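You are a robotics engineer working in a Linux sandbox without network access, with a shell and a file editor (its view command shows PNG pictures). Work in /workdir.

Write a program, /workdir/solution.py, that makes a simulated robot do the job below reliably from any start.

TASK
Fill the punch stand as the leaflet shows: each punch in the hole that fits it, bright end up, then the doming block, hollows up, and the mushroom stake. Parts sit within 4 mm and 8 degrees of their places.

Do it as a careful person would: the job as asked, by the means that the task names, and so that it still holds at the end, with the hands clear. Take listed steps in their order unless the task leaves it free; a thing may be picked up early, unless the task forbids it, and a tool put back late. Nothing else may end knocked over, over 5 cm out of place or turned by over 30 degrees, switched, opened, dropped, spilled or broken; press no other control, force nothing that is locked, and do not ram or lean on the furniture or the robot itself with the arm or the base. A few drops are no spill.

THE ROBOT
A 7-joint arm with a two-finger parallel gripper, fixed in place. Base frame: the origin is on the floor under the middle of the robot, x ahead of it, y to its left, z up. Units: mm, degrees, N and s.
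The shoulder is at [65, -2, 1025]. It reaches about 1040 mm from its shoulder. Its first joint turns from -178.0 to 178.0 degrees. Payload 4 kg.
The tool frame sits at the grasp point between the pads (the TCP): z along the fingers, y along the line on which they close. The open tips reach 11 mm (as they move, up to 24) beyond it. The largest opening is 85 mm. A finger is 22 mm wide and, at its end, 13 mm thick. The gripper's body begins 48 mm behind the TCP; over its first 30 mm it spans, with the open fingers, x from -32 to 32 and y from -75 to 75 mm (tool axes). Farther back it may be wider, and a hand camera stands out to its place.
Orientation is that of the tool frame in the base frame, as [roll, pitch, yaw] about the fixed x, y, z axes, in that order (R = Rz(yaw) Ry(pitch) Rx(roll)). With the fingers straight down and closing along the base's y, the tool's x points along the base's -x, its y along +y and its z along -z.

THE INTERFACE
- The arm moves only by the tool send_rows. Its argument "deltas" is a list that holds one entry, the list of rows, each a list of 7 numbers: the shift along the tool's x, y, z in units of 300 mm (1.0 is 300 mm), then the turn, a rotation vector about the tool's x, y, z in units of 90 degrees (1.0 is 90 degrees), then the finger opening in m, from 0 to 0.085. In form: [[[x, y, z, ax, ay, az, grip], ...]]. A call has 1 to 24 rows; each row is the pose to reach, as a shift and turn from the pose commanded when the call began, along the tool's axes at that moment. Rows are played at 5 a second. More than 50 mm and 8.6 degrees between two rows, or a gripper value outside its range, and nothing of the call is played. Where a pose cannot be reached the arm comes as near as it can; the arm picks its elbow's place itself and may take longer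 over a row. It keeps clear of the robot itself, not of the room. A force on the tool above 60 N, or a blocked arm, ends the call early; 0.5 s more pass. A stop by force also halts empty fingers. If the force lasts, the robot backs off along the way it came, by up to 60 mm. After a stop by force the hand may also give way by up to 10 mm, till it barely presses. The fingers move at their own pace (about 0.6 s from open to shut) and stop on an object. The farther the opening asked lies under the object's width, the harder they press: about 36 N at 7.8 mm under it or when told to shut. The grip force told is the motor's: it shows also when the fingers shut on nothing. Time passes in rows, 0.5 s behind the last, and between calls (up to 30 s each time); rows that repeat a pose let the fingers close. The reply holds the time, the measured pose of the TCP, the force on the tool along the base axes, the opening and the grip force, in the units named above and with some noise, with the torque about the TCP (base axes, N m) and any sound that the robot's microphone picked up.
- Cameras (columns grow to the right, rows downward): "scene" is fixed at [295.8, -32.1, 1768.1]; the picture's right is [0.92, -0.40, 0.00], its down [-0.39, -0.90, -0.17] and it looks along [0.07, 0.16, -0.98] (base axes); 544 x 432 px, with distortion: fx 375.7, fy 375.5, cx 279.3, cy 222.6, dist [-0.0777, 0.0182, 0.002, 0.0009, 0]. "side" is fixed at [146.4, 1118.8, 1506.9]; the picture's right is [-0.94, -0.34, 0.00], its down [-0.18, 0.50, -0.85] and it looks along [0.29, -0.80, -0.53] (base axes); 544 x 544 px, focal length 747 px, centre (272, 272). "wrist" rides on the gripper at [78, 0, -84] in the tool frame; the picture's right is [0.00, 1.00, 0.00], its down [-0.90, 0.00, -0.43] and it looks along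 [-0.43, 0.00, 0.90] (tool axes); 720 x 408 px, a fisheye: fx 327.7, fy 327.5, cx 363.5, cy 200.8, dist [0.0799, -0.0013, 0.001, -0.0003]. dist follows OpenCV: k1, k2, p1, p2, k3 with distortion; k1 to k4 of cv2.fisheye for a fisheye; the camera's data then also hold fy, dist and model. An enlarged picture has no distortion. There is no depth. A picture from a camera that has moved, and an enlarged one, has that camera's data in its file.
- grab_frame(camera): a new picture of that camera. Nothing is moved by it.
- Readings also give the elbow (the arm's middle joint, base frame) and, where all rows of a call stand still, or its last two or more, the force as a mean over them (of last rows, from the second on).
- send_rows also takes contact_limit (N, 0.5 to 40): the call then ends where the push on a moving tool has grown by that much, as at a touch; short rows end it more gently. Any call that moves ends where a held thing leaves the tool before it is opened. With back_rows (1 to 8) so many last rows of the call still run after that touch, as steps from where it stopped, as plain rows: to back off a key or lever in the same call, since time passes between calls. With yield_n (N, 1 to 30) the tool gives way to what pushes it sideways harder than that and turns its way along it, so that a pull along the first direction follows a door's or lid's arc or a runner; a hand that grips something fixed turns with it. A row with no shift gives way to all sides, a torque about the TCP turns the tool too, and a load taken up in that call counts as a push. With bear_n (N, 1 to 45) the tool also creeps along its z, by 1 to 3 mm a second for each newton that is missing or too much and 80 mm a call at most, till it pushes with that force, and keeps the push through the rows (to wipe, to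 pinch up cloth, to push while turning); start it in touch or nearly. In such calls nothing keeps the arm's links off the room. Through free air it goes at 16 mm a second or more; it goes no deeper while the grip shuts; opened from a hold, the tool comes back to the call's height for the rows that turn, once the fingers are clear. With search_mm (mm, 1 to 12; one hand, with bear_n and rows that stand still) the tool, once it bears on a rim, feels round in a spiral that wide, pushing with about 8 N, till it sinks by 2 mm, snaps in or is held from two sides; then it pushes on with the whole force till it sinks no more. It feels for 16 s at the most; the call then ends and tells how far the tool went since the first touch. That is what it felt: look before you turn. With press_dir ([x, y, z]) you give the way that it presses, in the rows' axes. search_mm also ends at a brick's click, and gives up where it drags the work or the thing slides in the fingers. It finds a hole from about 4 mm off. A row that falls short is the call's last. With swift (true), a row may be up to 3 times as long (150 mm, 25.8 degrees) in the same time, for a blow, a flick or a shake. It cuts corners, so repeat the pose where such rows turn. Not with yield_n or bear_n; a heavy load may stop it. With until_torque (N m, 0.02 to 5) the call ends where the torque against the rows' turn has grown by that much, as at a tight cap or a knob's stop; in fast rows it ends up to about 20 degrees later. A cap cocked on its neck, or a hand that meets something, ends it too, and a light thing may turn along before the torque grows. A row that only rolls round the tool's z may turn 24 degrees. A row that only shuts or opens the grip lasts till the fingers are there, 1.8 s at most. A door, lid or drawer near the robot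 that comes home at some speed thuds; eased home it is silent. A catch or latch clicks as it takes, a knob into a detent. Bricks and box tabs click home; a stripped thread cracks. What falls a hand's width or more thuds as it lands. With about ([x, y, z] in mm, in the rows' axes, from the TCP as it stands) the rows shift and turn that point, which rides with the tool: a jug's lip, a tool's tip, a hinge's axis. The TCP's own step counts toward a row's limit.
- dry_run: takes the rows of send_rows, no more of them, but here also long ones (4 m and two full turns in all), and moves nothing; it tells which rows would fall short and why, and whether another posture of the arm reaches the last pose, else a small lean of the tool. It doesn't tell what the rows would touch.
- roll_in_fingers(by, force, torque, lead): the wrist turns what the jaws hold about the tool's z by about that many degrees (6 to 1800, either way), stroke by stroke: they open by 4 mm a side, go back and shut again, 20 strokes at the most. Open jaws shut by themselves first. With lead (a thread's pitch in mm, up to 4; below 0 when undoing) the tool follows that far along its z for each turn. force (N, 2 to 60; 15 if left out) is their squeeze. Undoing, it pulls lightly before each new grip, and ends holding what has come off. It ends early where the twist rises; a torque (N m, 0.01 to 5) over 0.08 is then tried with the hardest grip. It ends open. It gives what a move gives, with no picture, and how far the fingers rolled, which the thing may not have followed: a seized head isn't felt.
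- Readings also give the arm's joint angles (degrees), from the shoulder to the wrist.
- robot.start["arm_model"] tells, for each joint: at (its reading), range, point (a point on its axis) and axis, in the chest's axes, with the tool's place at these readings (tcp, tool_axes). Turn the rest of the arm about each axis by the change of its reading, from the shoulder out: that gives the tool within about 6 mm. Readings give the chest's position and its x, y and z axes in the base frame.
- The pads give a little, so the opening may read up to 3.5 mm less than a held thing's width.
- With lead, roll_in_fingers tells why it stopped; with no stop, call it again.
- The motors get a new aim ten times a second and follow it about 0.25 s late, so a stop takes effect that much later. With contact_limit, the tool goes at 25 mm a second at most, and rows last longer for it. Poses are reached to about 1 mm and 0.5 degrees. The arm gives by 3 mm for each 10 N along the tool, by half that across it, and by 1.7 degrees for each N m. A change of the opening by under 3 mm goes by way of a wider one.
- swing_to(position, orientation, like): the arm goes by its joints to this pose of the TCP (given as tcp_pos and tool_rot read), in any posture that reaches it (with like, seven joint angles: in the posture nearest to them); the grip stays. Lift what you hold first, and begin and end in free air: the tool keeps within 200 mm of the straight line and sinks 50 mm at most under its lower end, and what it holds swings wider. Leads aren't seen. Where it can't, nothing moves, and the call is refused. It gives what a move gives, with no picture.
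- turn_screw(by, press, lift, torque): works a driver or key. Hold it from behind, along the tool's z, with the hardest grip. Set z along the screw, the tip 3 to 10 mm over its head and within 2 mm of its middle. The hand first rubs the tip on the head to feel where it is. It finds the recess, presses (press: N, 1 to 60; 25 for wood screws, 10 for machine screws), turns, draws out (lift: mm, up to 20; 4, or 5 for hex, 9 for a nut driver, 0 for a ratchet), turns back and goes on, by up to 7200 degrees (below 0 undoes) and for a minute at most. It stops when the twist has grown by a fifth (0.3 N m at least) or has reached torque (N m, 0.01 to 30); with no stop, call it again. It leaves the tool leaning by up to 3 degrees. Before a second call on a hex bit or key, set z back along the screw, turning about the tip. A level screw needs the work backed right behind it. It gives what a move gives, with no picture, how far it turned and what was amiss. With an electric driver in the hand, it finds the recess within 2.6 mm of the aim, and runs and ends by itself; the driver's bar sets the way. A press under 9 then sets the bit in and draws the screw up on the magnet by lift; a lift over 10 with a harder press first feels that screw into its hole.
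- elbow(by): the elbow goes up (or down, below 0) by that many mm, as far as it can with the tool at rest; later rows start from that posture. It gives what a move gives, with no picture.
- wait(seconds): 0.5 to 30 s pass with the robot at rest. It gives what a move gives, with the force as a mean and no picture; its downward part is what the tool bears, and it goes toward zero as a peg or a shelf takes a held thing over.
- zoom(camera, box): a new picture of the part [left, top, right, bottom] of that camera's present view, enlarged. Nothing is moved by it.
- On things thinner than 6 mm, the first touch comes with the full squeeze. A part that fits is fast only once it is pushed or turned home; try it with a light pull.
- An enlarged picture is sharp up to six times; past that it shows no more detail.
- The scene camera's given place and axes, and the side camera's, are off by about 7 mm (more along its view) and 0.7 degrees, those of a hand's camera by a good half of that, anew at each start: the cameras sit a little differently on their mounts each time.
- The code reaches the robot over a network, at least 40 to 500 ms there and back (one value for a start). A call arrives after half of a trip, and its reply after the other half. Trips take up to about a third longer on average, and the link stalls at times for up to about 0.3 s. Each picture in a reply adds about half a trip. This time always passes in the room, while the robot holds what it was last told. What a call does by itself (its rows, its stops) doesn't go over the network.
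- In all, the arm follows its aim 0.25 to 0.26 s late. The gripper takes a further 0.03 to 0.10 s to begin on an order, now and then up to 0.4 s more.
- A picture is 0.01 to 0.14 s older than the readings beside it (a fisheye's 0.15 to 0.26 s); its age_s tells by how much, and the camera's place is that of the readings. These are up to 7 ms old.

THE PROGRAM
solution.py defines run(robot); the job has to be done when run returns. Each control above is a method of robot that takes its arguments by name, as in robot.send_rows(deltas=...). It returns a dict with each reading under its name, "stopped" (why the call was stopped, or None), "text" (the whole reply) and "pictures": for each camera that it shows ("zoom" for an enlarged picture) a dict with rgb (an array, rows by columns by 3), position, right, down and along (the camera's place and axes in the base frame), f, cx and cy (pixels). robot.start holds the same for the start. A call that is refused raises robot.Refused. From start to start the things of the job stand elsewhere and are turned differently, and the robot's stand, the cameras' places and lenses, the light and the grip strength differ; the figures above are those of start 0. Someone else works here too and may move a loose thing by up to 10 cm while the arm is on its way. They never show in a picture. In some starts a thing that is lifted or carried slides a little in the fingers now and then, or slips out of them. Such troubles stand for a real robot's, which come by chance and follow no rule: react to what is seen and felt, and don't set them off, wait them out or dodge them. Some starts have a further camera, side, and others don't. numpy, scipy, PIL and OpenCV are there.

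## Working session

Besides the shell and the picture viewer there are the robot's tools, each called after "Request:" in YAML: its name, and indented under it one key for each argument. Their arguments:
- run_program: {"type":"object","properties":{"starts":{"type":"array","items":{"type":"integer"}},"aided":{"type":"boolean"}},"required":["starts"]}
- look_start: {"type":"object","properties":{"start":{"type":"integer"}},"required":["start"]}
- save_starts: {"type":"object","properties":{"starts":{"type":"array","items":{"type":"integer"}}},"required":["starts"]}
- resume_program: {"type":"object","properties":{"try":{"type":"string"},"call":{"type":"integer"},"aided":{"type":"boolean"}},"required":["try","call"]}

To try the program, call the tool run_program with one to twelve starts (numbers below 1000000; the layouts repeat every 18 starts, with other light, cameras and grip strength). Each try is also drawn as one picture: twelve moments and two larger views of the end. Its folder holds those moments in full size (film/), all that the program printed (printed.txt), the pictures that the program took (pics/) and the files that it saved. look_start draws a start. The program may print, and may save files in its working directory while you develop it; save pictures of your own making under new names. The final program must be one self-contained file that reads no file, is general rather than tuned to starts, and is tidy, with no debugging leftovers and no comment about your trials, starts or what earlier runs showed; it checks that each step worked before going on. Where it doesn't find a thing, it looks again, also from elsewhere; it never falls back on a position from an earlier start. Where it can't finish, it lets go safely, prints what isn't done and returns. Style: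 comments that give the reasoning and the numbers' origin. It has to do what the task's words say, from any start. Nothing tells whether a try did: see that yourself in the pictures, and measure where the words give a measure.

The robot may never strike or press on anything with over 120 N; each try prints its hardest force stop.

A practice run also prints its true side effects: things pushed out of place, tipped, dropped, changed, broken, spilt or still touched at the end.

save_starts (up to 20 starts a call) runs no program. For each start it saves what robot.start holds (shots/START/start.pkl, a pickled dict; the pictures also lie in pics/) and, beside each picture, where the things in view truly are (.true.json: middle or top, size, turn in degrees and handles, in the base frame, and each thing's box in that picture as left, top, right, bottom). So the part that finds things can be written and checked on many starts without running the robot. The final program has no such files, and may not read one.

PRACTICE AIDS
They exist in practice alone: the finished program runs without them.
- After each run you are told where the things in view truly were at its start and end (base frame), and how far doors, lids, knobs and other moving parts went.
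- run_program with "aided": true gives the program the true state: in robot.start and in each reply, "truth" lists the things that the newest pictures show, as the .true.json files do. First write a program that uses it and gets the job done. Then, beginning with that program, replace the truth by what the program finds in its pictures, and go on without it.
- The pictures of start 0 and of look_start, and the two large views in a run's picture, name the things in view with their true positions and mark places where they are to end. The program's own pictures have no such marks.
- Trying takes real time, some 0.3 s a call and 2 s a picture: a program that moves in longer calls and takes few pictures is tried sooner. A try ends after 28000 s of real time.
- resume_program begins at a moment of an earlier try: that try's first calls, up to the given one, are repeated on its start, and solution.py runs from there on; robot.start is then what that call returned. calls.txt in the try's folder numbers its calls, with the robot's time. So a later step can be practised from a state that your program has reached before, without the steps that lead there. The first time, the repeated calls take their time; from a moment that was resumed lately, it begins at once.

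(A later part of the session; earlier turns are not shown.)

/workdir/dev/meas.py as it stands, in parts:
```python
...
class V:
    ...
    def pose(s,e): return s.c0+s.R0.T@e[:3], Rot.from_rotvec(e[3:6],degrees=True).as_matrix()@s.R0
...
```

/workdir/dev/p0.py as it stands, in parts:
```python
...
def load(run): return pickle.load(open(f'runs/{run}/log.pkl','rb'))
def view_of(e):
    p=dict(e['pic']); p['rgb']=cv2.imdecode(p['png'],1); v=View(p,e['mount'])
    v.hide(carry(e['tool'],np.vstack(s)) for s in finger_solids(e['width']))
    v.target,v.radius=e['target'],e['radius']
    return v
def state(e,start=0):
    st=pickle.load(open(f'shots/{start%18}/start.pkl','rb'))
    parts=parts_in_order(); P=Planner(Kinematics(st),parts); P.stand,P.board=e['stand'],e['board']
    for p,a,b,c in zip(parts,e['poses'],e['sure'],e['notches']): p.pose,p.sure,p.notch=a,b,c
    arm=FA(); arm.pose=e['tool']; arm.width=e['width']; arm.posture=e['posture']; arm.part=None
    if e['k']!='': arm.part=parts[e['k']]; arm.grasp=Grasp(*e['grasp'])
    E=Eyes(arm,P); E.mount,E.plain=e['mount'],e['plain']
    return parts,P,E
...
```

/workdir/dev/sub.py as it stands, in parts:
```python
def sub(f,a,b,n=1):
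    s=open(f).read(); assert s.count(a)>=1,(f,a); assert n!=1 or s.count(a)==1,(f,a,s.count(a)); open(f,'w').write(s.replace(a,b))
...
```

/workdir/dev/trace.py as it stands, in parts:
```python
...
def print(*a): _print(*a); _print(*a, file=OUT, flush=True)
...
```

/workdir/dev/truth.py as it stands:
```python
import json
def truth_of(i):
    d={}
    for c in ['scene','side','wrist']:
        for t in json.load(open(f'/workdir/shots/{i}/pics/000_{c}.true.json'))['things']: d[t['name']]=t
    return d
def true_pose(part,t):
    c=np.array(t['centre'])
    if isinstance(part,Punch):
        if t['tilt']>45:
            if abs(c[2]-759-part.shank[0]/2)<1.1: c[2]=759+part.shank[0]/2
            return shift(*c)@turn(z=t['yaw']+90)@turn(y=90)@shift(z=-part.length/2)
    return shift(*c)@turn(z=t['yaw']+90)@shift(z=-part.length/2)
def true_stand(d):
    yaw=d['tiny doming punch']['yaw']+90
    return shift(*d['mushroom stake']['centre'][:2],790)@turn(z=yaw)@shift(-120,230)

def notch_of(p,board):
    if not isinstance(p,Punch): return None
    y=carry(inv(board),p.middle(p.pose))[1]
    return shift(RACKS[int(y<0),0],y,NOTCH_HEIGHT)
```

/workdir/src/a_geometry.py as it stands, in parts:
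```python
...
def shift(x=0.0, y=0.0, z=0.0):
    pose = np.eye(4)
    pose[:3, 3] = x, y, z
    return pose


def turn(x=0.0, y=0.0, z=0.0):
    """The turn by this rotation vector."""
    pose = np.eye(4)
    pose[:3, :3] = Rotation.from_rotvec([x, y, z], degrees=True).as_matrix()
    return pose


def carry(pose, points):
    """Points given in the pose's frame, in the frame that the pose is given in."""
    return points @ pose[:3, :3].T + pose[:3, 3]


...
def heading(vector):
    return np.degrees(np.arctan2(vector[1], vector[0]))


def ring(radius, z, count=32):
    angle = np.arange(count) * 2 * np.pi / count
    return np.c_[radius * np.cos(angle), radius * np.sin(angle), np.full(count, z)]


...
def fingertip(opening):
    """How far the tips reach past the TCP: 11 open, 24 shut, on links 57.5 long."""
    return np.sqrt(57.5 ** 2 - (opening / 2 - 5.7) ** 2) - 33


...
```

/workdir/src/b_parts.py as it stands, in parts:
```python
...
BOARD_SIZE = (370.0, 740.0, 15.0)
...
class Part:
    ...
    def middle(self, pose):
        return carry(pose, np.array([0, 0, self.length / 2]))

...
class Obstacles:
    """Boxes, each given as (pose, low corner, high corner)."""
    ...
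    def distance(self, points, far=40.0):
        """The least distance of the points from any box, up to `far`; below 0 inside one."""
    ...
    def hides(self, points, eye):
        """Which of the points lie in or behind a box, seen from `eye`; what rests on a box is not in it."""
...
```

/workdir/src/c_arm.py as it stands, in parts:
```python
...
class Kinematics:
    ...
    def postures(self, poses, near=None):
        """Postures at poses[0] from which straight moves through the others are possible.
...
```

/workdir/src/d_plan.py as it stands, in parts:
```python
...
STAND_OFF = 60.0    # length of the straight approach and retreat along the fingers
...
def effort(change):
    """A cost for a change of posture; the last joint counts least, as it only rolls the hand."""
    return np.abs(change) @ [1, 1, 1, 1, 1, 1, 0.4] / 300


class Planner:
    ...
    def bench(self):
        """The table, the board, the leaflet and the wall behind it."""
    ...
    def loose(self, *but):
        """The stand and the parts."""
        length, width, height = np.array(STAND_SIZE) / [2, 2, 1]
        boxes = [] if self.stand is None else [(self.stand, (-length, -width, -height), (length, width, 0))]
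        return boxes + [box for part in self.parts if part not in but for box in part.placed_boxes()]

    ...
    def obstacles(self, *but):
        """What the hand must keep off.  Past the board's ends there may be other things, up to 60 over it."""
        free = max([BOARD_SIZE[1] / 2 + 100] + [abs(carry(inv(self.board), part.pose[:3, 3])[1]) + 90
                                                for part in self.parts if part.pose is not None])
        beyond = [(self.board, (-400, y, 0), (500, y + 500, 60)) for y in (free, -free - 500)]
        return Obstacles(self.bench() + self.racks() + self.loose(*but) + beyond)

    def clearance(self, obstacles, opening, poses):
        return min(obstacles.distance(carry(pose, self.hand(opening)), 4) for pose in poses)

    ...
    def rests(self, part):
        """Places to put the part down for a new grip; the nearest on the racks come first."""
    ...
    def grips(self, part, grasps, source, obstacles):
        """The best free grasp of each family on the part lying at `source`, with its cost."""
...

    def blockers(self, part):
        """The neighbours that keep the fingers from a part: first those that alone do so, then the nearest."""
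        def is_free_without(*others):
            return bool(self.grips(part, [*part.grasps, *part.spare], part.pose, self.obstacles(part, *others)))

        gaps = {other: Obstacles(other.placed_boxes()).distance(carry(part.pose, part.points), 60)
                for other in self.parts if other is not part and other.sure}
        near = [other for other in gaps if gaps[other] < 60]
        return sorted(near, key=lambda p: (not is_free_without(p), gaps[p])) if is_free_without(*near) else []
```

```bash
cd /workdir; ls runs/025_start14 runs/025_start14/film | head -40; for s in 6 9 14; do echo "== $s"; cut -c1-190 runs/025_start$s/trace.txt | grep -v "^          \(tiny\|small\|medium\|big\|narrow\|wide\|slim\|broad\|doming\)\|stop send\|confirm.* ok\|lifted\|lowered True\|stand ok\|bench\|recognise\|grasp #\|PLAN\|sound\|NOT FOUND" | tail -50; done
```

```text
runs/025_start14:
calls.txt
film
film.png
log.pkl
pics
printed.txt
solution.py
trace.txt

runs/025_start14/film:
00_0s.png
01_41s.png
02_105s.png
03_213s.png
04_306s.png
05_421s.png
06_581s.png
07_804s.png
08_1051s.png
09_1300s.png
10_1522s.png
11_1761s.png
== 6
          mushroom sta [(118, 0.9, 102), (118, 0.9, 102)] at [647.1 -27.7 791. ] board [  94.4 -230.6   46.4] axis [ 0. -0.  1.] sure True err [0.1 0.3 0. ] tilt 0 yaw -90.0
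 253.7 INJECT small doming punch at [539.2  91.6 840.5] board [ -13.1 -110.9   95.8] axis [-0.7  0.4  0.6] sure False err [
 256.6   ! Slip send_rows it slipped out of the fingers since 253.7 [538.7, 79.2, 846.5] [ -9.  40.  13. 119.  96. -54.  31.] [] 
small doming punch: it slipped out of the fingers
 358.4 INJECT medium doming punch at [506.6 529.7 791.1] board [-43.9 327.3  46.2] axis [ 1.   0.2 -0. ] sure False err [-0.
 361.4   ! Slip send_rows it slipped out of the fingers since 358.4 [498.1, 527.8, 800.0] [ 47.  67. -11.  40.  11.  74. -40.] [] 
medium doming punch: it slipped out of the fingers
 492.2   ! Refusal swing_to swing_to was refused (it found no way there; nothing moved) since 492.2 [510.0, 4.2, 851.7] [-38.  31. -37. 128.  79.   2.  84.] [-40.  38. -29. 127.  86. -21.  5
 654.9 INJECT slim planisher at [503.7 138.8 888.1] board [-48.3 -63.6 143.3] axis [0.3 0.9 0.2] sure False err [  3.7 
 657.8   ! Slip send_rows it slipped out of the fingers since 654.9 [505.6, 140.4, 905.7] [26. 39.  4. 80.  8. 75. 45.] [] 
slim planisher: it slipped out of the fingers
 840.8   lowered False short 0.0 left [ 0.1 -0.8 24.5] F [0.1, 0.4, -2.1]
 944.4 INJECT doming block at [628.  529.6 782.9] board [ 77.5 326.7  38. ] axis [-0.  0.  1.] sure False err [ -2.  
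 947.3   ! Slip send_rows it slipped out of the fingers since 944.4 [619.7, 529.6, 797.6] [ 52.  64.  -0.  54.  33.  45. -67.] [] 
doming block: it slipped out of the fingers
1079.5 INJECT mushroom stake at [649.  -26.5 866.1] board [  96.2 -229.5  121.5] axis [-0. -0.  1.] sure False err [ 2.
1082.6   ! Slip send_rows it slipped out of the fingers since 1079.5 [648.1, -26.8, 899.8] [ 2. 43. 10. 70. -8. 66.  8.] [] 
mushroom stake: it slipped out of the fingers
mushroom stake: it cannot be found
mushroom stake: it cannot be found
mushroom stake: it cannot be found
mushroom stake: it cannot be found
mushroom stake: it cannot be found
mushroom stake: it cannot be found
Not in place: mushroom stake
FINAL tiny doming punch [-0.  -0.6 -0.3] tilt 0 yaw -28
FINAL small doming punch [-0.1  0.7  0.3] tilt 0 yaw -46
FINAL medium doming punch [-0.1  0.8  0.3] tilt 0 yaw 111
FINAL big doming punch [-0.2  0.1  0.3] tilt 0 yaw 49
FINAL narrow liner [ 1.1  0.5 -0.3] tilt 0 yaw 1
FINAL wide liner [1.1 0.  0.2] tilt 0 yaw 0
FINAL slim planisher [ 1.  -0.6 -0.2] tilt 0 yaw 0
FINAL broad planisher [-0.   0.1  0.3] tilt 0 yaw 0
FINAL doming block [ 0.9 -0.4  0.5] tilt 0 yaw 0
FINAL mushroom stake [ 155.8 -171.9   -6.4] tilt 23 yaw -1
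2121.9 end, cpu 530
== 9
broad planisher: it slipped out of the fingers
1170.5   ! Slip swing_to it slipped out of the fingers since 1168.6 [435.9, 352.3, 961.1] [ 86.  44.  11. 127. -78. -69.  -2.] [ 86.  44.  11. 127. -78. -70.  -2.] [436.538614078607, 352.243
broad planisher: it slipped out of the fingers
1233.9   ! Slip swing_to it slipped out of the fingers since 1232.2 [437.0, 357.3, 965.9] [ 86.  43.  13. 130. -72. -68.  -6.] [ 86.  43.  13. 129. -72. -68.  -6.] [437.41278740477696, 357.1
broad planisher: it slipped out of the fingers
broad planisher: the arm cannot take it anywhere from where it is
broad planisher: the arm cannot take it anywhere from where it is
broad planisher: the arm cannot take it anywhere from where it is
broad planisher: the arm cannot take it anywhere from where it is
broad planisher: the arm cannot take it anywhere from where it is
broad planisher: the arm cannot take it anywhere from where it is
broad planisher: the arm cannot take it anywhere from where it is
broad planisher: the arm cannot take it anywhere from where it is
1471.9 INJECT doming block at [557.8 264.8 875.9] board [ 56.5 212.  131.7] axis [-0. -0.  1.] sure False err [-40.2 
1475.2   ! Slip send_rows it slipped out of the fingers since 1471.9 [556.7, 265.4, 891.1] [ 23.  41.  -9.  76.   7.  61. 100.] [] 
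doming block: it slipped out of the fingers
1574.8 INJECT mushroom stake at [ 602.2 -178.5  877.9] board [  99.3 -231.5  133.6] axis [-0.1  0.   1. ] sure False er
1578.1   ! Slip send_rows it slipped out of the fingers since 1574.8 [600.1, -178.2, 911.7] [-18.  39.   1.  76.  -1.  62.  20.] [] 
mushroom stake: it slipped out of the fingers
          mushroom sta [(70, 0.84, 65), (70, 0.84, 65)] at [ 494.2 -178.2  788. ] board [  -8.7 -230.8   43.8] axis [ 0.2 -0.  -1. ] sure True err [0.2 0.8 1. ] tilt 166 yaw -94.0
1616.6   confirm #101 NO 0.67 34 [0.1 0.7 0.9] [-0.8  0.2  0.1] err [0.2 0.8 1. ] tilt 166 yaw -94.0
mushroom stake: it does not seem to lie as it did
          mushroom sta [(107, 0.88, 68), (107, 0.88, 68)] at [ 494.  -178.4  787. ] board [  -8.9 -231.    42.8] axis [ 0.2  0.  -1. ] sure True err [-0.   0.6 -0. ] tilt 166 yaw -94.0
1671.6 INJECT mushroom stake at [ 514.5 -200.7  815.4] board [  11.5 -253.4   71.2] axis [ 0.6 -0.1 -0.8] sure False er
1674.7   ! Slip send_rows it slipped out of the fingers since 1671.6 [491.5, -212.2, 849.6] [-61.  62. -18.  74. -31.  83.   2.] [] 
mushroom stake: it slipped out of the fingers
          mushroom sta [(71, 0.78, 60), (71, 0.78, 60)] at [ 532.5 -203.2  786.5] board [  29.5 -255.9   42.3] axis [ 0. -0. -1.] sure True err [ 0.5  0.8 -0.5] tilt 180 yaw -67.0
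          mushroom sta [(129, 0.79, 127), (127, 0.78, 125)] at [ 554.5 -268.9  760.3] board [  51.2 -321.7   16.1] axis [0.7 0.7 0.2] sure True err [ 0.5  0.1 -0.7] tilt 80 yaw 135.0
1784.1   ! Slip swing_to it slipped out of the fingers since 1781.2 [504.8, -127.5, 883.7] [-18.  42.   7.  79. -13.  78. 101.] [-17.  42.   8.  79. -13.  77. 101.] [504.4052370419925, -127.
mushroom stake: it slipped out of the fingers
          mushroom sta [(141, 0.83, 136), (141, 0.83, 136)] at [ 503.8 -154.4  759.3] board [   1.  -207.    15.1] axis [ 0.5 -0.8  0.2] sure True err [-0.2  0.6 -1.7] tilt 80 yaw -147.0
          mushroom sta [(106, 0.85, 91), (106, 0.85, 91)] at [428.2  -3.1 805.3] board [-74.1 -55.5  61.1] axis [-0.  0.  1.] sure True err [ 0.2 -0.1 -0.7] tilt 0 yaw -180.0
broad planisher: the arm cannot take it anywhere from where it is
broad planisher: the arm cannot take it anywhere from where it is
          mushroom sta [(109, 0.87, 93), (109, 0.87, 93)] at [428.2  -3.1 805.2] board [-74.1 -55.5  61. ] axis [0. 0. 1.] sure True err [ 0.2 -0.1 -0.8] tilt 0 yaw -180.0
broad planisher: the arm cannot take it anywhere from where it is
broad planisher: the arm cannot take it anywhere from where it is
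          mushroom sta [(130, 0.93, 111), (130, 0.93, 111)] at [428.1  -3.4 804.6] board [-74.2 -55.7  60.5] axis [0. 0. 1.] sure True err [ 0.1 -0.4 -1.4] tilt 0 yaw -180.0
Not in place: broad planisher
FINAL tiny doming punch [-0.3 -0.7  0.3] tilt 0 yaw -49
FINAL small doming punch [-0.3 -0.4  0.8] tilt 0 yaw -4
FINAL medium doming punch [-0.4 -0.3  0.8] tilt 0 yaw 159
FINAL big doming punch [-0.4 -0.   0.8] tilt 0 yaw 47
FINAL narrow liner [ 0.9 -0.7  0.3] tilt 0 yaw 2
FINAL wide liner [-0.2 -0.1  0.8] tilt 0 yaw 0
FINAL slim planisher [-0.2 -0.8  0.3] tilt 0 yaw 0
FINAL broad planisher [  8.7 421.9 -52.2] tilt 90 yaw 130
FINAL doming block [0.7 0.5 1.1] tilt 0 yaw 0
FINAL mushroom stake [ 0.5 -0.1  0.2] tilt 0 yaw -90
1971.1 end, cpu 305
== 14
broad planisher: the arm cannot take it anywhere from where it is
tiny doming punch: the arm cannot take it anywhere from where it is
tiny doming punch: the arm cannot take it anywhere from where it is
broad planisher: the arm cannot take it anywhere from where it is
broad planisher: the arm cannot take it anywhere from where it is
1006.7 INJECT doming block at [ 590.  -251.3  918.5] board [ 43.3 -11.6 173.7] axis [-0.1 -0.   1. ] sure False err [
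1010.1   ! Slip send_rows it slipped out of the fingers since 1006.7 [588.6, -251.2, 932.2] [-26.  39.  -0.  72.   1.  65. -22.] [] 
doming block: it slipped out of the fingers
1139.0   confirm #83 NO 0.55 35 [0.4 0.  0.2] [0.2 0.1 0. ] err [-0.1 -0.7 -0.3] tilt 90 yaw 89.0
doming block: it does not seem to lie as it did
1196.6   ! Slip swing_to it slipped out of the fingers since 1193.7 [752.8, -86.8, 950.8] [  4.  40.   0.  78.  39.  40. 103.] [  4.  40.   1.  78.  38.  39. 104.] [752.7891114290519, -86.53
doming block: it slipped out of the fingers
1298.5 INJECT mushroom stake at [ 474.  -442.4  902.3] board [  95.8 -228.9  157.5] axis [-0.1 -0.   1. ] sure False er
1301.8   ! Slip send_rows it slipped out of the fingers since 1298.5 [472.0, -441.9, 937.0] [-44.  42.   8.  65.  -7.  69.   7.] [] 
mushroom stake: it slipped out of the fingers
          mushroom sta [(67, 0.82, 54), (67, 0.82, 54)] at [ 396.7 -367.8  787.5] board [ -11.7 -230.5   42.7] axis [ 0.2  0.  -1. ] sure True err [-0.3  0.2  0.5] tilt 166 yaw -135.0
1359.5 INJECT mushroom stake at [ 402.8 -442.5  834.5] board [  45.3 -279.2   89.7] axis [ 0.9  0.4 -0.1] sure False er
1362.6   ! Slip send_rows it slipped out of the fingers since 1359.5 [362.3, -439.8, 850.0] [-80.  59.  -0.  72. -46.  83.  60.] [] 
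mushroom stake: it slipped out of the fingers
          mushroom sta [(138, 0.81, 130), (138, 0.81, 130)] at [ 359.5 -442.8  760.5] board [  14.9 -309.9   15.7] axis [0.9 0.3 0.2] sure True err [-1.5 -0.8 -0.5] tilt 80 yaw -117.0
          mushroom sta [(138, 0.82, 134), (138, 0.82, 134)] at [758.1 -93.3 760.3] board [ 51.  219.   15.5] axis [-0.7  0.7  0.2] sure True err [-0.9 -0.3  0.3] tilt 80 yaw 1.0
mushroom stake: the arm cannot take it anywhere from where it is
mushroom stake: the arm cannot take it anywhere from where it is
          mushroom sta [(138, 0.82, 133), (138, 0.82, 133)] at [760.  -91.2 760.9] board [ 50.9 221.8  16.1] axis [-0.7  0.7  0.2] sure True err [-1.  -0.2 -0.1] tilt 80 yaw 1.0
1556.8   ! Slip send_rows it slipped out of the fingers since 1554.9 [736.3, -73.5, 819.7] [-15.  57.  -6.  58.  -9.  57. -32.] [] 
mushroom stake: it slipped out of the fingers
          mushroom sta [(159, 0.89, 143), (159, 0.89, 143)] at [753.6 -79.5 760.5] board [ 38.  225.5  15.7] axis [-1.  -0.1  0.2] sure True err [-0.4 -0.5 -0.5] tilt 80 yaw 51.0
          mushroom sta [(103, 0.84, 97), (103, 0.84, 97)] at [ 475.8 -199.4  805.2] board [-74.3 -55.4  60.5] axis [-0.  0.  1.] sure True err [-1.2 -0.4 -0.8] tilt 0 yaw 135.0
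tiny doming punch: the arm cannot take it anywhere from where it is
tiny doming punch: the arm cannot take it anywhere from where it is
broad planisher: the arm cannot take it anywhere from where it is
broad planisher: the arm cannot take it anywhere from where it is
          mushroom sta [(109, 0.87, 95), (109, 0.87, 96)] at [ 476.1 -199.2  805.3] board [-74.3 -55.1  60.6] axis [-0.  0.  1.] sure True err [-0.9 -0.2 -0.7] tilt 0 yaw 135.0
tiny doming punch: the arm cannot take it anywhere from where it is
tiny doming punch: the arm cannot take it anywhere from where it is
broad planisher: the arm cannot take it anywhere from where it is
broad planisher: the arm cannot take it anywhere from where it is
          mushroom sta [(108, 0.86, 95), (108, 0.86, 95)] at [ 476.2 -199.2  806.3] board [-74.2 -54.9  61.5] axis [-0.  0.  1.] sure True err [-0.8 -0.2  0.3] tilt 0 yaw 135.0
Not in place: tiny doming punch, broad planisher
FINAL tiny doming punch [ -2.7  75.1 -55.1] tilt 89 yaw -169
FINAL small doming punch [1.  0.8 0.3] tilt 0 yaw 68
FINAL medium doming punch [0.3 1.2 0.2] tilt 0 yaw 90
FINAL big doming punch [1.  0.8 0.1] tilt 0 yaw 49
FINAL narrow liner [ 0.1 -0.8 -0.2] tilt 0 yaw 0
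FINAL wide liner [ 0.8 -0.   0.3] tilt 0 yaw 0
FINAL slim planisher [ 0.2 -0.6 -0.3] tilt 0 yaw 0
FINAL broad planisher [208.2 251.3 -59.9] tilt 90 yaw 87
FINAL doming block [ 0.2 -0.   0.5] tilt 0 yaw 0
FINAL mushroom stake [ 1.2 -0.1 -0.6] tilt 0 yaw -90
1751.7 end, cpu 312
```

```bash
cd /workdir; cat > dev/m1.py <<'E'
exec(open('dev/p0.py').read())
ims=[]
for run,name in (('025_start6','mushroom stake'),('025_start9','broad planisher'),('025_start14','tiny doming punch'),('025_start14','broad planisher')):
    L=load(run)
    truth=None
    for e in L:
        for t in e['truth'] or []:
            if t['name']==name: truth=t
    c=np.array(truth['centre'])
    es=[(norm(e['target'][:2]-c[:2]),i) for i,e in enumerate(L) if 'target' in e and i>len(L)*0.5]
    es.sort()
    print(run,name,truth,es[:6], carry(inv(L[-1]['board']),c))
    for _,i in es[:2]:
        v=view_of(L[i]); ims.append(cv2.resize(np.ascontiguousarray(v.image[...,::-1].clip(0,255).astype(np.uint8)),(480,480)))
cv2.imwrite('/tmp/m.png',np.vstack([np.hstack(ims[:4]),np.hstack(ims[4:])]))
E
python3 dev/m1.py
```

```text
025_start6 mushroom stake {'name': 'mushroom stake', 'centre': [633.0, -25.0, 800.0], 'size': [42.0, 42.0, 85.0], 'yaw': -91.0, 'tilt': 23, 'foot_top_z': [751.0, 848.0]} [(np.float64(14.394023681170141), 117), (np.float64(14.394023681170141), 118), (np.float64(14.394023681170141), 159), (np.float64(14.394023681170141), 160), (np.float64(14.394023681170141), 161), (np.float64(14.394023681170141), 162)] [  80.3 -227.9   55.3]
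025_start9 broad planisher {'name': 'broad planisher', 'centre': [486.0, 399.0, 756.0], 'size': [22.0, 9.0, 90.0], 'yaw': 40.0, 'tilt': 90, 'foot_top_z': [745.0, 767.0]} [(np.float64(0.2070622249899496), 86), (np.float64(0.2070622249899496), 87), (np.float64(0.30571360458947694), 126), (np.float64(0.30571360458947694), 127), (np.float64(0.4158185821281353), 122), (np.float64(0.4158185821281353), 123)] [-14.8 346.4  11.9]
025_start14 tiny doming punch {'name': 'tiny doming punch', 'centre': [641.0, -93.0, 751.0], 'size': [13.0, 13.0, 85.0], 'yaw': 56.0, 'tilt': 89, 'foot_top_z': [743.0, 759.0]} [(np.float64(1.0637595053342463), 131), (np.float64(1.0637595053342463), 132), (np.float64(1.2109646582314937), 70), (np.float64(1.2109646582314937), 71), (np.float64(1.3454990969864742), 125), (np.float64(1.3454990969864742), 126)] [-32.3 136.6   6.2]
025_start14 broad planisher {'name': 'broad planisher', 'centre': [705.0, 3.0, 749.0], 'size': [22.0, 9.0, 90.0], 'yaw': -48.0, 'tilt': 90, 'foot_top_z': [745.0, 754.0]} [(np.float64(0.7605682198095147), 133), (np.float64(0.7605682198095147), 134), (np.float64(0.7868387329614501), 127), (np.float64(0.7868387329614501), 128), (np.float64(0.8449576659098238), 72), (np.float64(0.8449576659098238), 73)] [-54.6 249.8   4.2]
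```

View /tmp/m.png

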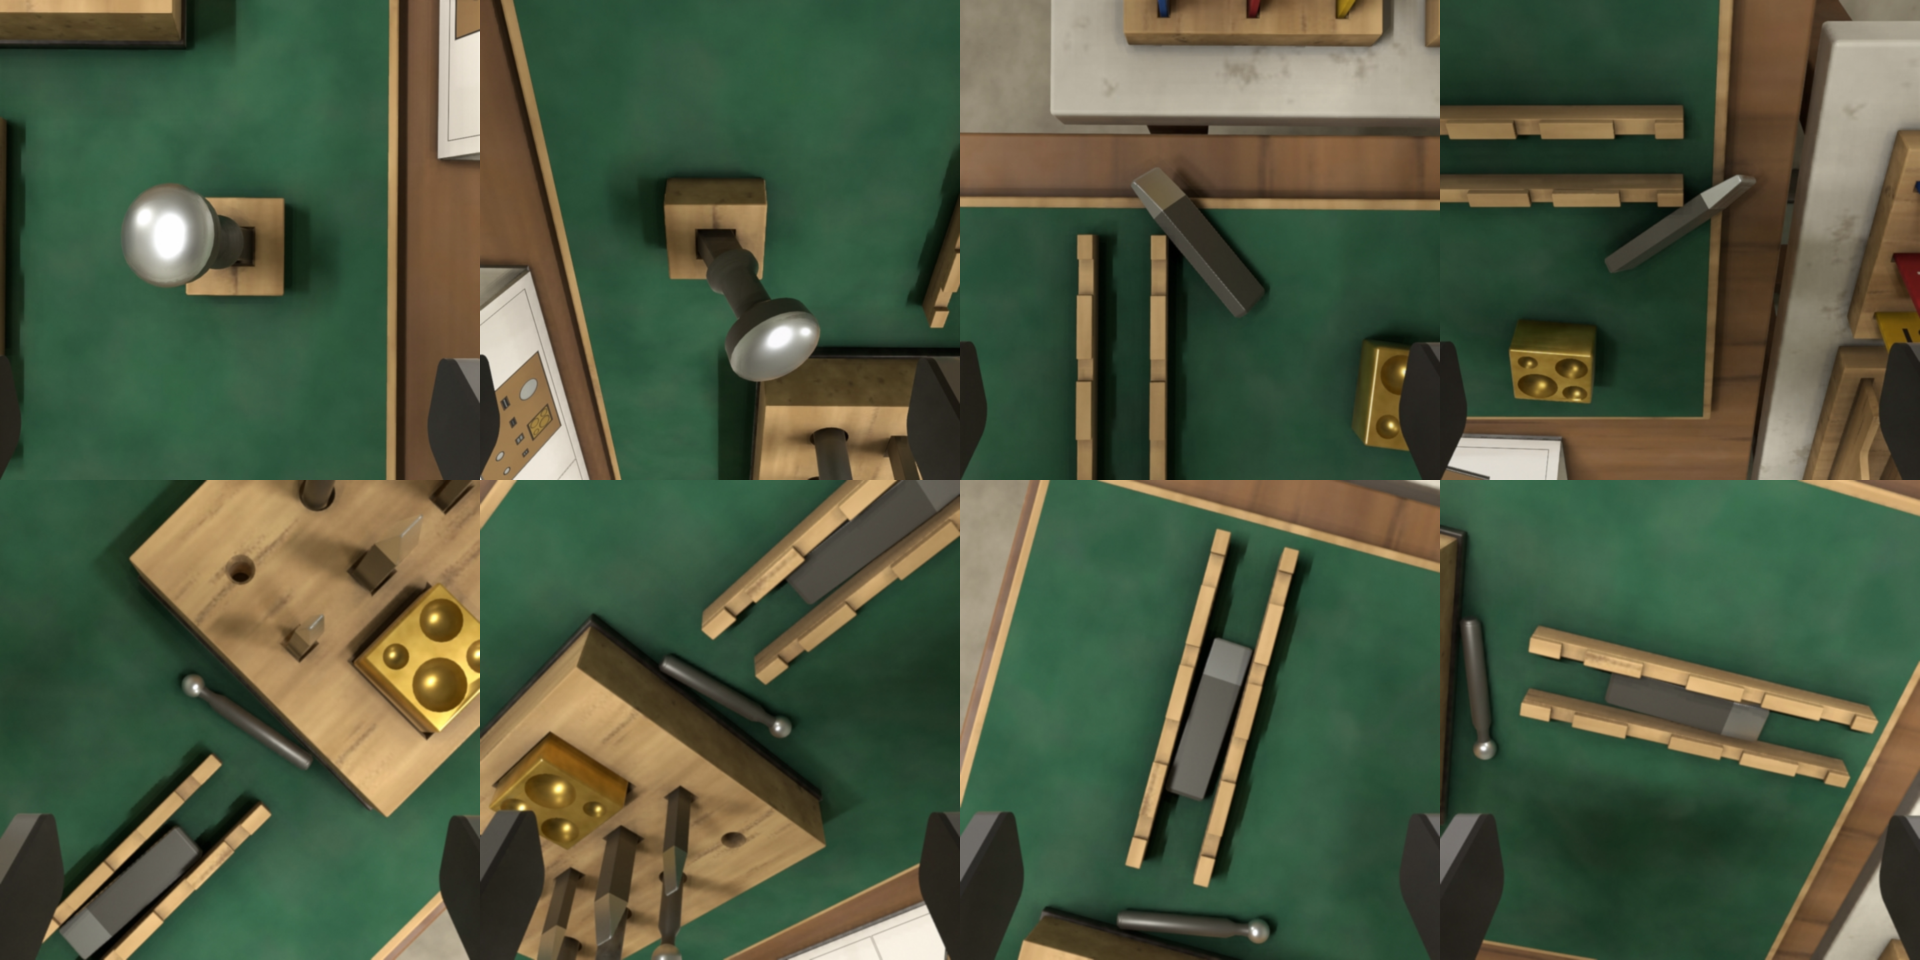

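```bash
cd /workdir; export OMP_NUM_THREADS=1 OPENBLAS_NUM_THREADS=1; grep -n "broad" runs/025_start9/trace.txt | cut -c1-230 | sed -n 1,40p; cat > dev/m2.py <<'E'
exec(open('dev/p0.py').read())
L=load('025_start9'); e=L[90]
parts,P,E=state(e,9); p=parts[7]
print(p.pose, carry(inv(P.board),p.middle(p.pose)), inv(P.board)@p.pose)
ob=P.obstacles(p)
g=P.grips(p,p.grasps,p.pose,ob); s=P.grips(p,p.spare,p.pose,ob)
print([(round(c,1),x.family) for c,x in g]); print([(round(c,1),x.family) for c,x in s])
print(len(list(P.rests(p))))
for c,x in g+s:
    pick=p.pose@x.pose
    print(x.family,len(P.arm.postures([pick@shift(z=-60),pick,shift(z=24)@pick],e['posture'])[0]))
E
python3 dev/m2.py
```

```text
10:          broad planis [(250, 0.93, 142), (250, 0.93, 142)] at [452.  283.5 762.6] board [-49.3 231.   18.5] axis [ 1. -0. -0.] sure True err [-0.   0.5 -0.4] tilt 90 yaw -90.0
112: 945.9 PLAN broad planisher REST (0, 68, False, False) tip [ 5.9 38.2] cost 0.2 short 0.0 [ 19.  54. -19.  68.   3.  79. -34.] [ 45.  40. -11. 106.  52.  31.  83.] 10 s
119:          broad planis [(247, 0.91, 149), (246, 0.91, 149)] at [447.5 354.1 766.9] board [-53.5 301.7  22.8] axis [-1.  0.  0.] sure True err [ 0.5  0.1 -0.1] tilt 90 yaw 90.0
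120:1017.3 PLAN broad planisher seat (0, 24, True, False) tip [ 3.  32.5] cost 1.0 short 0.0 [ 94.  60.  14. 122. -85. -54.  -3.] [ 42.  31.  65. 135. -85.  33. -92.] 1 s
124:broad planisher: it slipped out of the fingers
126:          broad planis [(222, 0.91, 106), (222, 0.91, 106)] at [494.2 391.8 748.6] board [ -6.7 339.3   4.5] axis [-0.4  0.9 -0. ] sure True err [ 0.2 -0.2 -0.4] tilt 90 yaw 21.0
127:1071.2 PLAN broad planisher REST (0, 90, False, -4, 'spare') tip [0. 7.] cost 4.8 short 0.0 [  27.   45.  -22.   85. -155.  -49. -128.] [  24.   50.  -28.   81. -154.  -56.  -58.] 17 s
133:          broad planis [(204, 0.85, 126), (204, 0.85, 126)] at [448.3 352.1 766.7] board [-52.7 299.7  22.6] axis [-1. -0.  0.] sure True err [ 0.3  0.1 -0.3] tilt 90 yaw 91.0
134:1149.5 PLAN broad planisher seat (0, 24, True, False) tip [ 3.  34.5] cost 0.9 short 0.0 [ 86.  60.   4. 123. -82. -63.  -3.] [ 43.  31.  66. 135. -84.  33. -92.] 0 s
138:broad planisher: it slipped out of the fingers
140:          broad planis [(248, 0.91, 148), (242, 0.9, 148)] at [455.6 358.9 766. ] board [-45.4 306.5  21.9] axis [-1.  -0.1  0. ] sure True err [ 0.6 -0.1 -1. ] tilt 90 yaw 95.0
141:1200.7 PLAN broad planisher seat (0, 24, True, False) tip [-0.  40.5] cost 1.8 short 0.0 [ 86.  59.   5. 126. -76. -63.  -7.] [ 44.  29.  66. 135. -81.  32. -94.] 1 s
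145:broad planisher: it slipped out of the fingers
147:          broad planis [(212, 0.9, 139), (212, 0.9, 139)] at [486.5 398.7 755.8] board [-14.4 346.1  11.7] axis [-0.6  0.8 -0. ] sure True err [ 0.5 -0.3 -0.2] tilt 90 yaw 40.0
148:broad planisher: the arm cannot take it anywhere from where it is
150:          broad planis [(221, 0.9, 141), (220, 0.9, 141)] at [486.4 398.7 755.6] board [-14.4 346.1  11.5] axis [-0.6  0.8  0. ] sure True err [ 0.4 -0.3 -0.4] tilt 90 yaw 40.0
151:broad planisher: the arm cannot take it anywhere from where it is
160:broad planisher: the arm cannot take it anywhere from where it is
162:          broad planis [(225, 0.91, 140), (225, 0.91, 140)] at [486.2 398.9 755.3] board [-14.7 346.3  11.2] axis [-0.6  0.8  0. ] sure True err [ 0.2 -0.1 -0.7] tilt 90 yaw 40.0
163:broad planisher: the arm cannot take it anywhere from where it is
172:broad planisher: the arm cannot take it anywhere from where it is
174:          broad planis [(205, 0.88, 133), (205, 0.88, 133)] at [486.5 398.9 755.1] board [-14.4 346.4  11. ] axis [-0.6  0.8 -0. ] sure True err [ 0.5 -0.1 -0.9] tilt 90 yaw 40.0
175:broad planisher: the arm cannot take it anywhere from where it is
184:broad planisher: the arm cannot take it anywhere from where it is
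186:          broad planis [(229, 0.9, 148), (229, 0.9, 148)] at [486.2 398.6 755.7] board [-14.7 346.1  11.5] axis [-0.6  0.8  0. ] sure True err [ 0.2 -0.4 -0.3] tilt 90 yaw 40.0
187:broad planisher: the arm cannot take it anywhere from where it is
260:broad planisher: the arm cannot take it anywhere from where it is
262:          broad planis [(211, 0.87, 140), (209, 0.87, 139)] at [486.2 398.8 755.1] board [-14.6 346.2  11. ] axis [-0.6  0.8 -0. ] sure True err [ 0.2 -0.2 -0.9] tilt 90 yaw 40.0
263:broad planisher: the arm cannot take it anywhere from where it is
274:broad planisher: the arm cannot take it anywhere from where it is
276:          broad planis [(205, 0.87, 125), (205, 0.87, 124)] at [486.5 398.6 755.9] board [-14.3 346.1  11.7] axis [-0.6  0.8 -0. ] sure True err [ 0.5 -0.4 -0.1] tilt 90 yaw 40.0
277:broad planisher: the arm cannot take it anywhere from where it is
288:Not in place: broad planisher
296:FINAL broad planisher [  8.7 421.9 -52.2] tilt 90 yaw 130
[[ -0.6  -0.5  -0.6 515.5]
 [ -0.5  -0.4   0.8 364.5]
 [ -0.7   0.7  -0.  755.2]
 [  0.    0.    0.    1. ]] [-14.4 346.4  11. ] [[ -0.6  -0.5  -0.6  14.5]
 [ -0.5  -0.4   0.8 311.8]
 [ -0.7   0.7  -0.   11.1]
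 [  0.    0.    0.    1. ]]
[]
[]
64
```

```bash
cd /workdir; ls runs/*/trace.txt | wc -l; cat > dev/m3.py <<'E'
import glob,re,collections
rows=[]
for f in sorted(glob.glob('runs/*/trace.txt')):
    if f<'runs/010': continue
    cur=None
    for l in open(f):
        m=re.match(r'\s*([\d.]+) PLAN (.*?) (seat|REST) (\(.*?\)) tip \[\s*(\S+)\s+(\S+?)\s*\]',l)
        if m: cur=dict(run=f.split('/')[1],t=float(m[1]),part=m[2],kind=m[3],fam=m[4],past=float(m[5]),foot=float(m[6]),lift=False,slip=False,inj=False); rows.append(cur); continue
        if cur is None: continue
        if 'lifted' in l: cur['lift']=True; cur['tl']=float(l.split()[0])
        if 'INJECT' in l: cur['inj']=True
        if '! Slip' in l and not cur['inj']: cur['slip']=True; cur['lift']=True; cur['how']=l.split()[3]; cur['dt']=float(l.split()[0])-cur.get('tl',float(l.split()[0]))
rows=[r for r in rows if r['lift']]
byrun=collections.defaultdict(list)
for r in rows: byrun[r['run']].append(r)
for k,v in byrun.items():
    print(k,int(k.split('start')[1])%18,len(v),[(r['part'][:6],r['fam'],r['past'],r['foot'],r['how'][:5],round(r['dt'])) for r in v if r['slip']])
b=collections.defaultdict(lambda:[0,0])
for r in rows:
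    key=(r['part'][:6], 'lo' if r['past']<3.5 else 'hi')
    b[key][0]+=1; b[key][1]+=r['slip']
print(sorted(b.items()))
E
python3 dev/m3.py
```

```text
30
011_start49 13 13 []
011_start54 0 13 []
011_start57 3 15 [('slim p', "(0, 60, False, False, 'spare')", -3.5, -0.5, 'swing', 1), ('doming', '(0, 0, False)', 0.0, 7.0, 'swing', 2)]
011_start58 4 3 []
011_start61 7 15 []
011_start62 8 15 [('broad ', '(0, 40, False, False)', 1.6, 29.1, 'swing', 1)]
012_start57 3 13 [('broad ', '(0, 90, False, 30)', 16.0, 41.0, 'swing', 12)]
012_start58 4 15 []
012_start67 13 13 []
012_start71 17 15 [('medium', '(0, 72, False, False)', 9.6, 34.5, 'swing', 2), ('narrow', '(0, 26, True, False)', -3.9, 30.8, 'swing', 1)]
012_start72 0 13 []
012_start77 5 13 []
016_start251103 3 13 []
016_start473333 5 13 []
020_start828319 13 1 [('mushro', '(270, 0, False)', 0.0, 62.0, 'send_', 0)]
022_start828319 13 5 []
023_start13 13 1 []
023_start3 3 1 []
024_start13 13 6 []
024_start3 3 5 []
025_start1 1 21 [('doming', '(180, 0, True)', 0.0, 7.0, 'swing', 2)]
025_start14 14 20 [('doming', '(0, 30, True)', 3.0, 7.8, 'swing', 13), ('mushro', '(345, 80, True)', 9.8, 70.3, 'send_', 8)]
025_start2 2 22 [('tiny d', '(0, 72, False, False)', 9.6, 34.5, 'swing', 1), ('narrow', '(0, 50, False, False)', 2.9, 36.4, 'swing', 1), ('slim p', '(0, 35, False, False)', 4.0, 36.3, 'swing', 2)]
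025_start5 5 30 [('big do', '(0, 72, False, False)', 12.6, 40.5, 'send_', 0), ('wide l', '(0, 72, False, False)', 4.6, 34.5, 'swing', 6), ('wide l', '(0, 31, False, False)', -1.4, 35.7, 'send_', 0), ('wide l', '(0, 31, False, False)', -1.4, 35.7, 'send_', 0)]
025_start6 6 18 []
025_start9 9 25 [('medium', '(0, 64, False, False)', 8.2, 33.9, 'swing', 1), ('wide l', '(0, 24, True, False)', -6.0, 34.5, 'swing', 1), ('broad ', '(0, 24, True, False)', 3.0, 32.5, 'swing', 2), ('broad ', '(0, 24, True, False)', 3.0, 34.5, 'swing', 2), ('broad ', '(0, 24, True, False)', -0.0, 40.5, 'swing', 2), ('mushro', '(0, 45, False)', 7.1, 64.9, 'swing', 6)]
[(('big do', 'hi'), [23, 1]), (('broad ', 'hi'), [21, 1]), (('broad ', 'lo'), [20, 4]), (('doming', 'hi'), [4, 0]), (('doming', 'lo'), [39, 3]), (('medium', 'hi'), [29, 2]), (('medium', 'lo'), [1, 0]), (('mushro', 'hi'), [25, 2]), (('mushro', 'lo'), [26, 1]), (('narrow', 'hi'), [6, 0]), (('narrow', 'lo'), [17, 2]), (('slim p', 'hi'), [28, 1]), (('slim p', 'lo'), [13, 1]), (('small ', 'hi'), [24, 0]), (('small ', 'lo'), [2, 0]), (('tiny d', 'hi'), [22, 1]), (('tiny d', 'lo'), [1, 0]), (('wide l', 'hi'), [20, 1]), (('wide l', 'lo'), [16, 3])]
```

```bash
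cd /workdir; cat dev/hard.py; cat dev/sub.py; cat dev/l7.py; cat dev/truth.py | head -30
```

```text
def _run(robot):
    job=Job(robot); job.survey(0); pl,ey,arm=job.planner,job.eyes,job.arm; p=job.parts[9]
    def take(goals):
        ob=pl.obstacles(p); grips=pl.grips(p,p.grasps,p.pose,ob)+[(c,g._replace(family=(*g.family,'spare'))) for c,g in pl.grips(p,p.spare,p.pose,ob)]
        leg=pl.leg(p,p.pose,grips,[g@t for g in goals for t in p.twins],False,arm.posture)
        P('SETUP',leg and leg.grasp.family)
        if leg is None: return False
        ey.find(p,job.convey(p,leg)); return True
    def rest(x,y,z,way,lying):
        r=pl.board@shift(x,y)@turn(z=way)@lying@shift(z=-p.length/2)
        return shift(z=pl.board[2,3]+z-carry(r,np.vstack(p.solids))[:,2].min())@r
    def forget():
        P('FORGET',desc(p)); job.recover(p); pl.leaflet=None; p.pose,p.sure=pl.likely_poses(p)[-1],False
        ey.look(pl.stand[:3,3],150); job.attempt(job.seat,p); P('RESULT',pl.is_seated(p),desc(p))
    def side():
        ey.find(p,job.convey(p,pl.plan(p,arm.posture,direct=False)))
    side()
    globals()['LEAST_SLOPE']=0.1
    ok=take([rest(x,y,0,w,turn(y=180)) for x,y in ((120,-160),(100,170),(0,180),(-130,170)) for w in (0,30,60)])
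    globals()['LEAST_SLOPE']=0.28
    if ok: forget()
    ey.measure_leaflet(); end=carry(inv(pl.board),pl.leaflet[:3,3])[1]-210; P('leaflet end',end)
    if pl.is_seated(p): side()
    for gap in (32,40,50,60):
        if take([rest(264,end-gap,-15,w,turn(y=79)) for w in (0,180)]): forget(); break
def sub(f,a,b,n=1):
    s=open(f).read(); assert s.count(a)>=1,(f,a); assert n!=1 or s.count(a)==1,(f,a,s.count(a)); open(f,'w').write(s.replace(a,b))
A,B,C,D,M,F,G,H=['src/'+n+'.py' for n in 'a_geometry b_parts c_arm d_plan e_motion f_sight g_eyes h_job'.split()]
# regression of recognition from scratch on logged pairs: variant old/new
exec(open('dev/p0.py').read())
variant=sys.argv[1]
src=open('src/g_eyes.py').read()
if variant!='old':
    src=src.replace("heights[spans > spans.max() * 2 / 3].max()","heights[spans > spans.max() * 2 / 3].mean()")
exec(src)
runs='010_start46 010_start50 011_start57 011_start62 012_start57 012_start71 012_start58 016_start251103 020_start828319 022_start828319 023_start13 023_start3'.split()
for run in runs:
    L=load(run); n=0; seen=set()
    while n<len(L)-1:
        e=L[n]
        if e['tag'] in('inspect','survey','<listcomp>') and L[n+1]['tag']==e['tag'] and 'target' in e and e['stand'] is not None and np.allclose(e['target'],L[n+1].get('target',0)) and e['truth']:
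            T={t['name']:t for t in e['truth']}; vs=None
            for k in range(10):
                parts,P,E=state(e,0); p=parts[k]; t=T.get(p.name)
                if not t: continue
                c=np.array(t['centre']); key=(k,*np.round(c/3),*np.round(e['target'][:2]/40))
                if key in seen or norm(c[:2]-p.middle(p.seats(P.stand)[0])[:2])<4: continue
                vs=vs or [view_of(e),view_of(L[n+1])]
                if not all(v.sees(c[None])[0] for v in vs): continue
                if e['tag']!='inspect' and (hash((n,k,len(run)))%3): continue
                seen.add(key); p.pose=None; P.leaflet=P.board@shift(900)
                ms=sorted(E.sightings(p,vs),key=lambda m:-m.score); ok=[m for m in ms if norm(p.middle(m.pose)-c)<3.5]
                print(run,n,p.name[:8].replace(' ','_'),'%.0f'%norm(c[:2]-e['target'][:2]),'MISS 0' if not ok else ('ok' if ok[0] is ms[0] else 'second')+' %.0f'%ok[0].score,flush=True)
            n+=1
        n+=1
import json
def truth_of(i):
    d={}
    for c in ['scene','side','wrist']:
        for t in json.load(open(f'/workdir/shots/{i}/pics/000_{c}.true.json'))['things']: d[t['name']]=t
    return d
def true_pose(part,t):
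    c=np.array(t['centre'])
    if isinstance(part,Punch):
        if t['tilt']>45:
            if abs(c[2]-759-part.shank[0]/2)<1.1: c[2]=759+part.shank[0]/2
            return shift(*c)@turn(z=t['yaw']+90)@turn(y=90)@shift(z=-part.length/2)
    return shift(*c)@turn(z=t['yaw']+90)@shift(z=-part.length/2)
def true_stand(d):
    yaw=d['tiny doming punch']['yaw']+90
    return shift(*d['mushroom stake']['centre'][:2],790)@turn(z=yaw)@shift(-120,230)

def notch_of(p,board):
    if not isinstance(p,Punch): return None
    y=carry(inv(board),p.middle(p.pose))[1]
    return shift(RACKS[int(y<0),0],y,NOTCH_HEIGHT)
```

```bash
cd /workdir; cat > dev/e1.py <<'E'
exec(open('dev/sub.py').read())
sub(D,'''    def blockers(self, part):''','''    def drags(self, part):
        """Level shifts, shortest first, that slide a part to where it can be gripped."""
        obstacles, middle = self.obstacles(part), part.middle(part.pose)
        points = carry(part.pose, part.points)
        bottom, axis = carry(part.pose, np.vstack(part.solids))[:, 2].min(), heading(part.pose[:3, 2])
        # One that leans on something will fall flat.
        flat = shift(*middle) @ turn(z=axis) @ part.lying[0] @ shift(z=-part.length / 2)
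        flat = shift(z=bottom - carry(flat, np.vstack(part.solids))[:, 2].min()) @ flat
        grasps = [g for g in [*part.grasps, *part.spare] if (flat @ g.pose)[2, 2] < -0.95]
        # It has to stay on what it lies on; of the table, only a strip of 45 round the board is certain.
        floors = Obstacles(self.bench()[1:2] + self.loose(*self.parts)
                           + [(self.board, (-230, -415, -50), (230, 415, -BOARD_SIZE[2]))])
        touching = min(0, obstacles.distance(points + [0, 0, 3]))
        ways = [axis, axis + 180, *(heading(self.board[:3, 0]) + np.arange(0, 360, 45))]
        for length, way in product(range(30, 181, 15), ways):
            step = turn(z=way)[:3, 0] * length
            # Across its axis, a round one would roll out from under the fingers.
            if part.is_round and abs(np.cos(np.radians(way - axis))) < 0.9:
                continue
            swept = (points + [0, 0, 3] + np.linspace(0, 1, length // 5)[:, None, None] * step).reshape(-1, 3)
            if (floors.hides(ring(15, bottom - 4, 4) + [*middle[:2], 0] + step, middle + [0, 0, 1e4]).all()
                    and obstacles.distance(swept) > touching - 1.5
                    and self.grips(part, grasps, shift(*step * (1 - 8 / length)) @ flat, obstacles)):
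                yield step

    def press(self, part, step, now):
        """The pose of the shut fingers on top of a part for dragging it by `step`, and the posture over it; or None."""
        obstacles, points = self.obstacles(part), carry(part.pose, np.vstack(part.solids))
        side = turn(z=heading(part.pose[:3, 2]))[:3, 1]
        # Ahead of its middle the part trails straight.  The tips are 22 by 26, so they may be 8 off its axis.
        spots = sorted(carry(part.pose, np.outer([0.12, 0.3, 0.5], [0, 0, part.length])), key=lambda s: -s @ step)
        for off, spot, yaw in product((0, 4, -4, 8, -8), spots, range(0, 360, 45)):
            top = spot[2] + points[:, 2].max() - part.middle(part.pose)[2]
            pose = shift(*(spot + off * side)[:2], top + fingertip(0)) @ turn(z=heading(self.board[:3, 0]) + yaw) @ turn(y=180)
            way = [shift(z=STAND_OFF) @ pose, *(shift(*s * step) @ pose for s in np.linspace(0, 1, 12))]
            if self.clearance(obstacles, 0, way) > 1.5:
                postures, _, strain = self.arm.postures(way[::2], now)
                if len(postures):
                    return pose, postures[(strain + effort(postures - now)).argmin()]
        return None

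    def blockers(self, part):''')
E
python3 dev/e1.py; cat > dev/m4.py <<'E'
exec(open('dev/p0.py').read())
for run,n,k,st in (('025_start9',90,7,9),('025_start14',76,0,14),('025_start14',76,7,14)):
    e=load(run)[n]; parts,P,E=state(e,st); p=parts[k]; t=time.time()
    print(run,p.name,carry(inv(P.board),p.middle(p.pose)),P.board[:3,:3].T@p.pose[:3,2])
    for i,step in enumerate(P.drags(p)):
        r=P.press(p,step,e['posture'])
        print('  ',P.board[:3,:3].T@step,r and (carry(inv(P.board),r[0][:3,3]),r[1]),round(time.time()-t,1))
        if i>2: break
E
export OMP_NUM_THREADS=1 OPENBLAS_NUM_THREADS=1; python3 dev/m4.py
```

```text
025_start9 broad planisher [-14.4 346.4  11. ] [-0.6  0.8 -0. ]
   [ 19.2 -23.   -0. ] (array([  7.6, 320.1,  46.5]), array([ 38.8,  47. ,  -1.4,  71.8,   1.1,  61.1, 139.9])) 0.1
   [30.  0. -0.] (array([  7.6, 320.1,  46.5]), array([ 38.8,  47. ,  -1.4,  71.8,   1.1,  61.1, 139.9])) 0.2
   [ 21.2 -21.2  -0. ] (array([  7.6, 320.1,  46.5]), array([ 38.8,  47. ,  -1.4,  71.8,   1.1,  61.1, 139.9])) 0.2
   [ 28.9 -34.5  -0. ] (array([  7.6, 320.1,  46.5]), array([ 38.8,  47. ,  -1.4,  71.8,   1.1,  61.1, 139.9])) 0.3
025_start14 tiny doming punch [-32.6 135.2   5.3] [1.  0.2 0. ]
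   [-75.  -0.  -0.] (array([-50. , 135.9,  36.6]), array([  -8.1,   46.5,    0.3,   74.9,   -0.3,   58.6, -126.4])) 0.6
   [-90.  -0.  -0.] (array([-50. , 135.9,  36.6]), array([  -8.1,   46.5,    0.3,   74.9,   -0.3,   58.6, -126.4])) 0.8
   [-105.   -0.   -0.] (array([-50. , 135.9,  36.6]), array([  -8.1,   46.5,    0.3,   74.9,   -0.3,   58.6, -126.4])) 0.9
   [117.8  22.8  -0. ] (array([-33.3, 139.2,  37.1]), array([  -8.9,   48.4,    0.1,   70.8,   -0.1,   60.8, -125.8])) 1.0
025_start14 broad planisher [-54.4 249.    4.2] [ 0.1  1.  -0. ]
```

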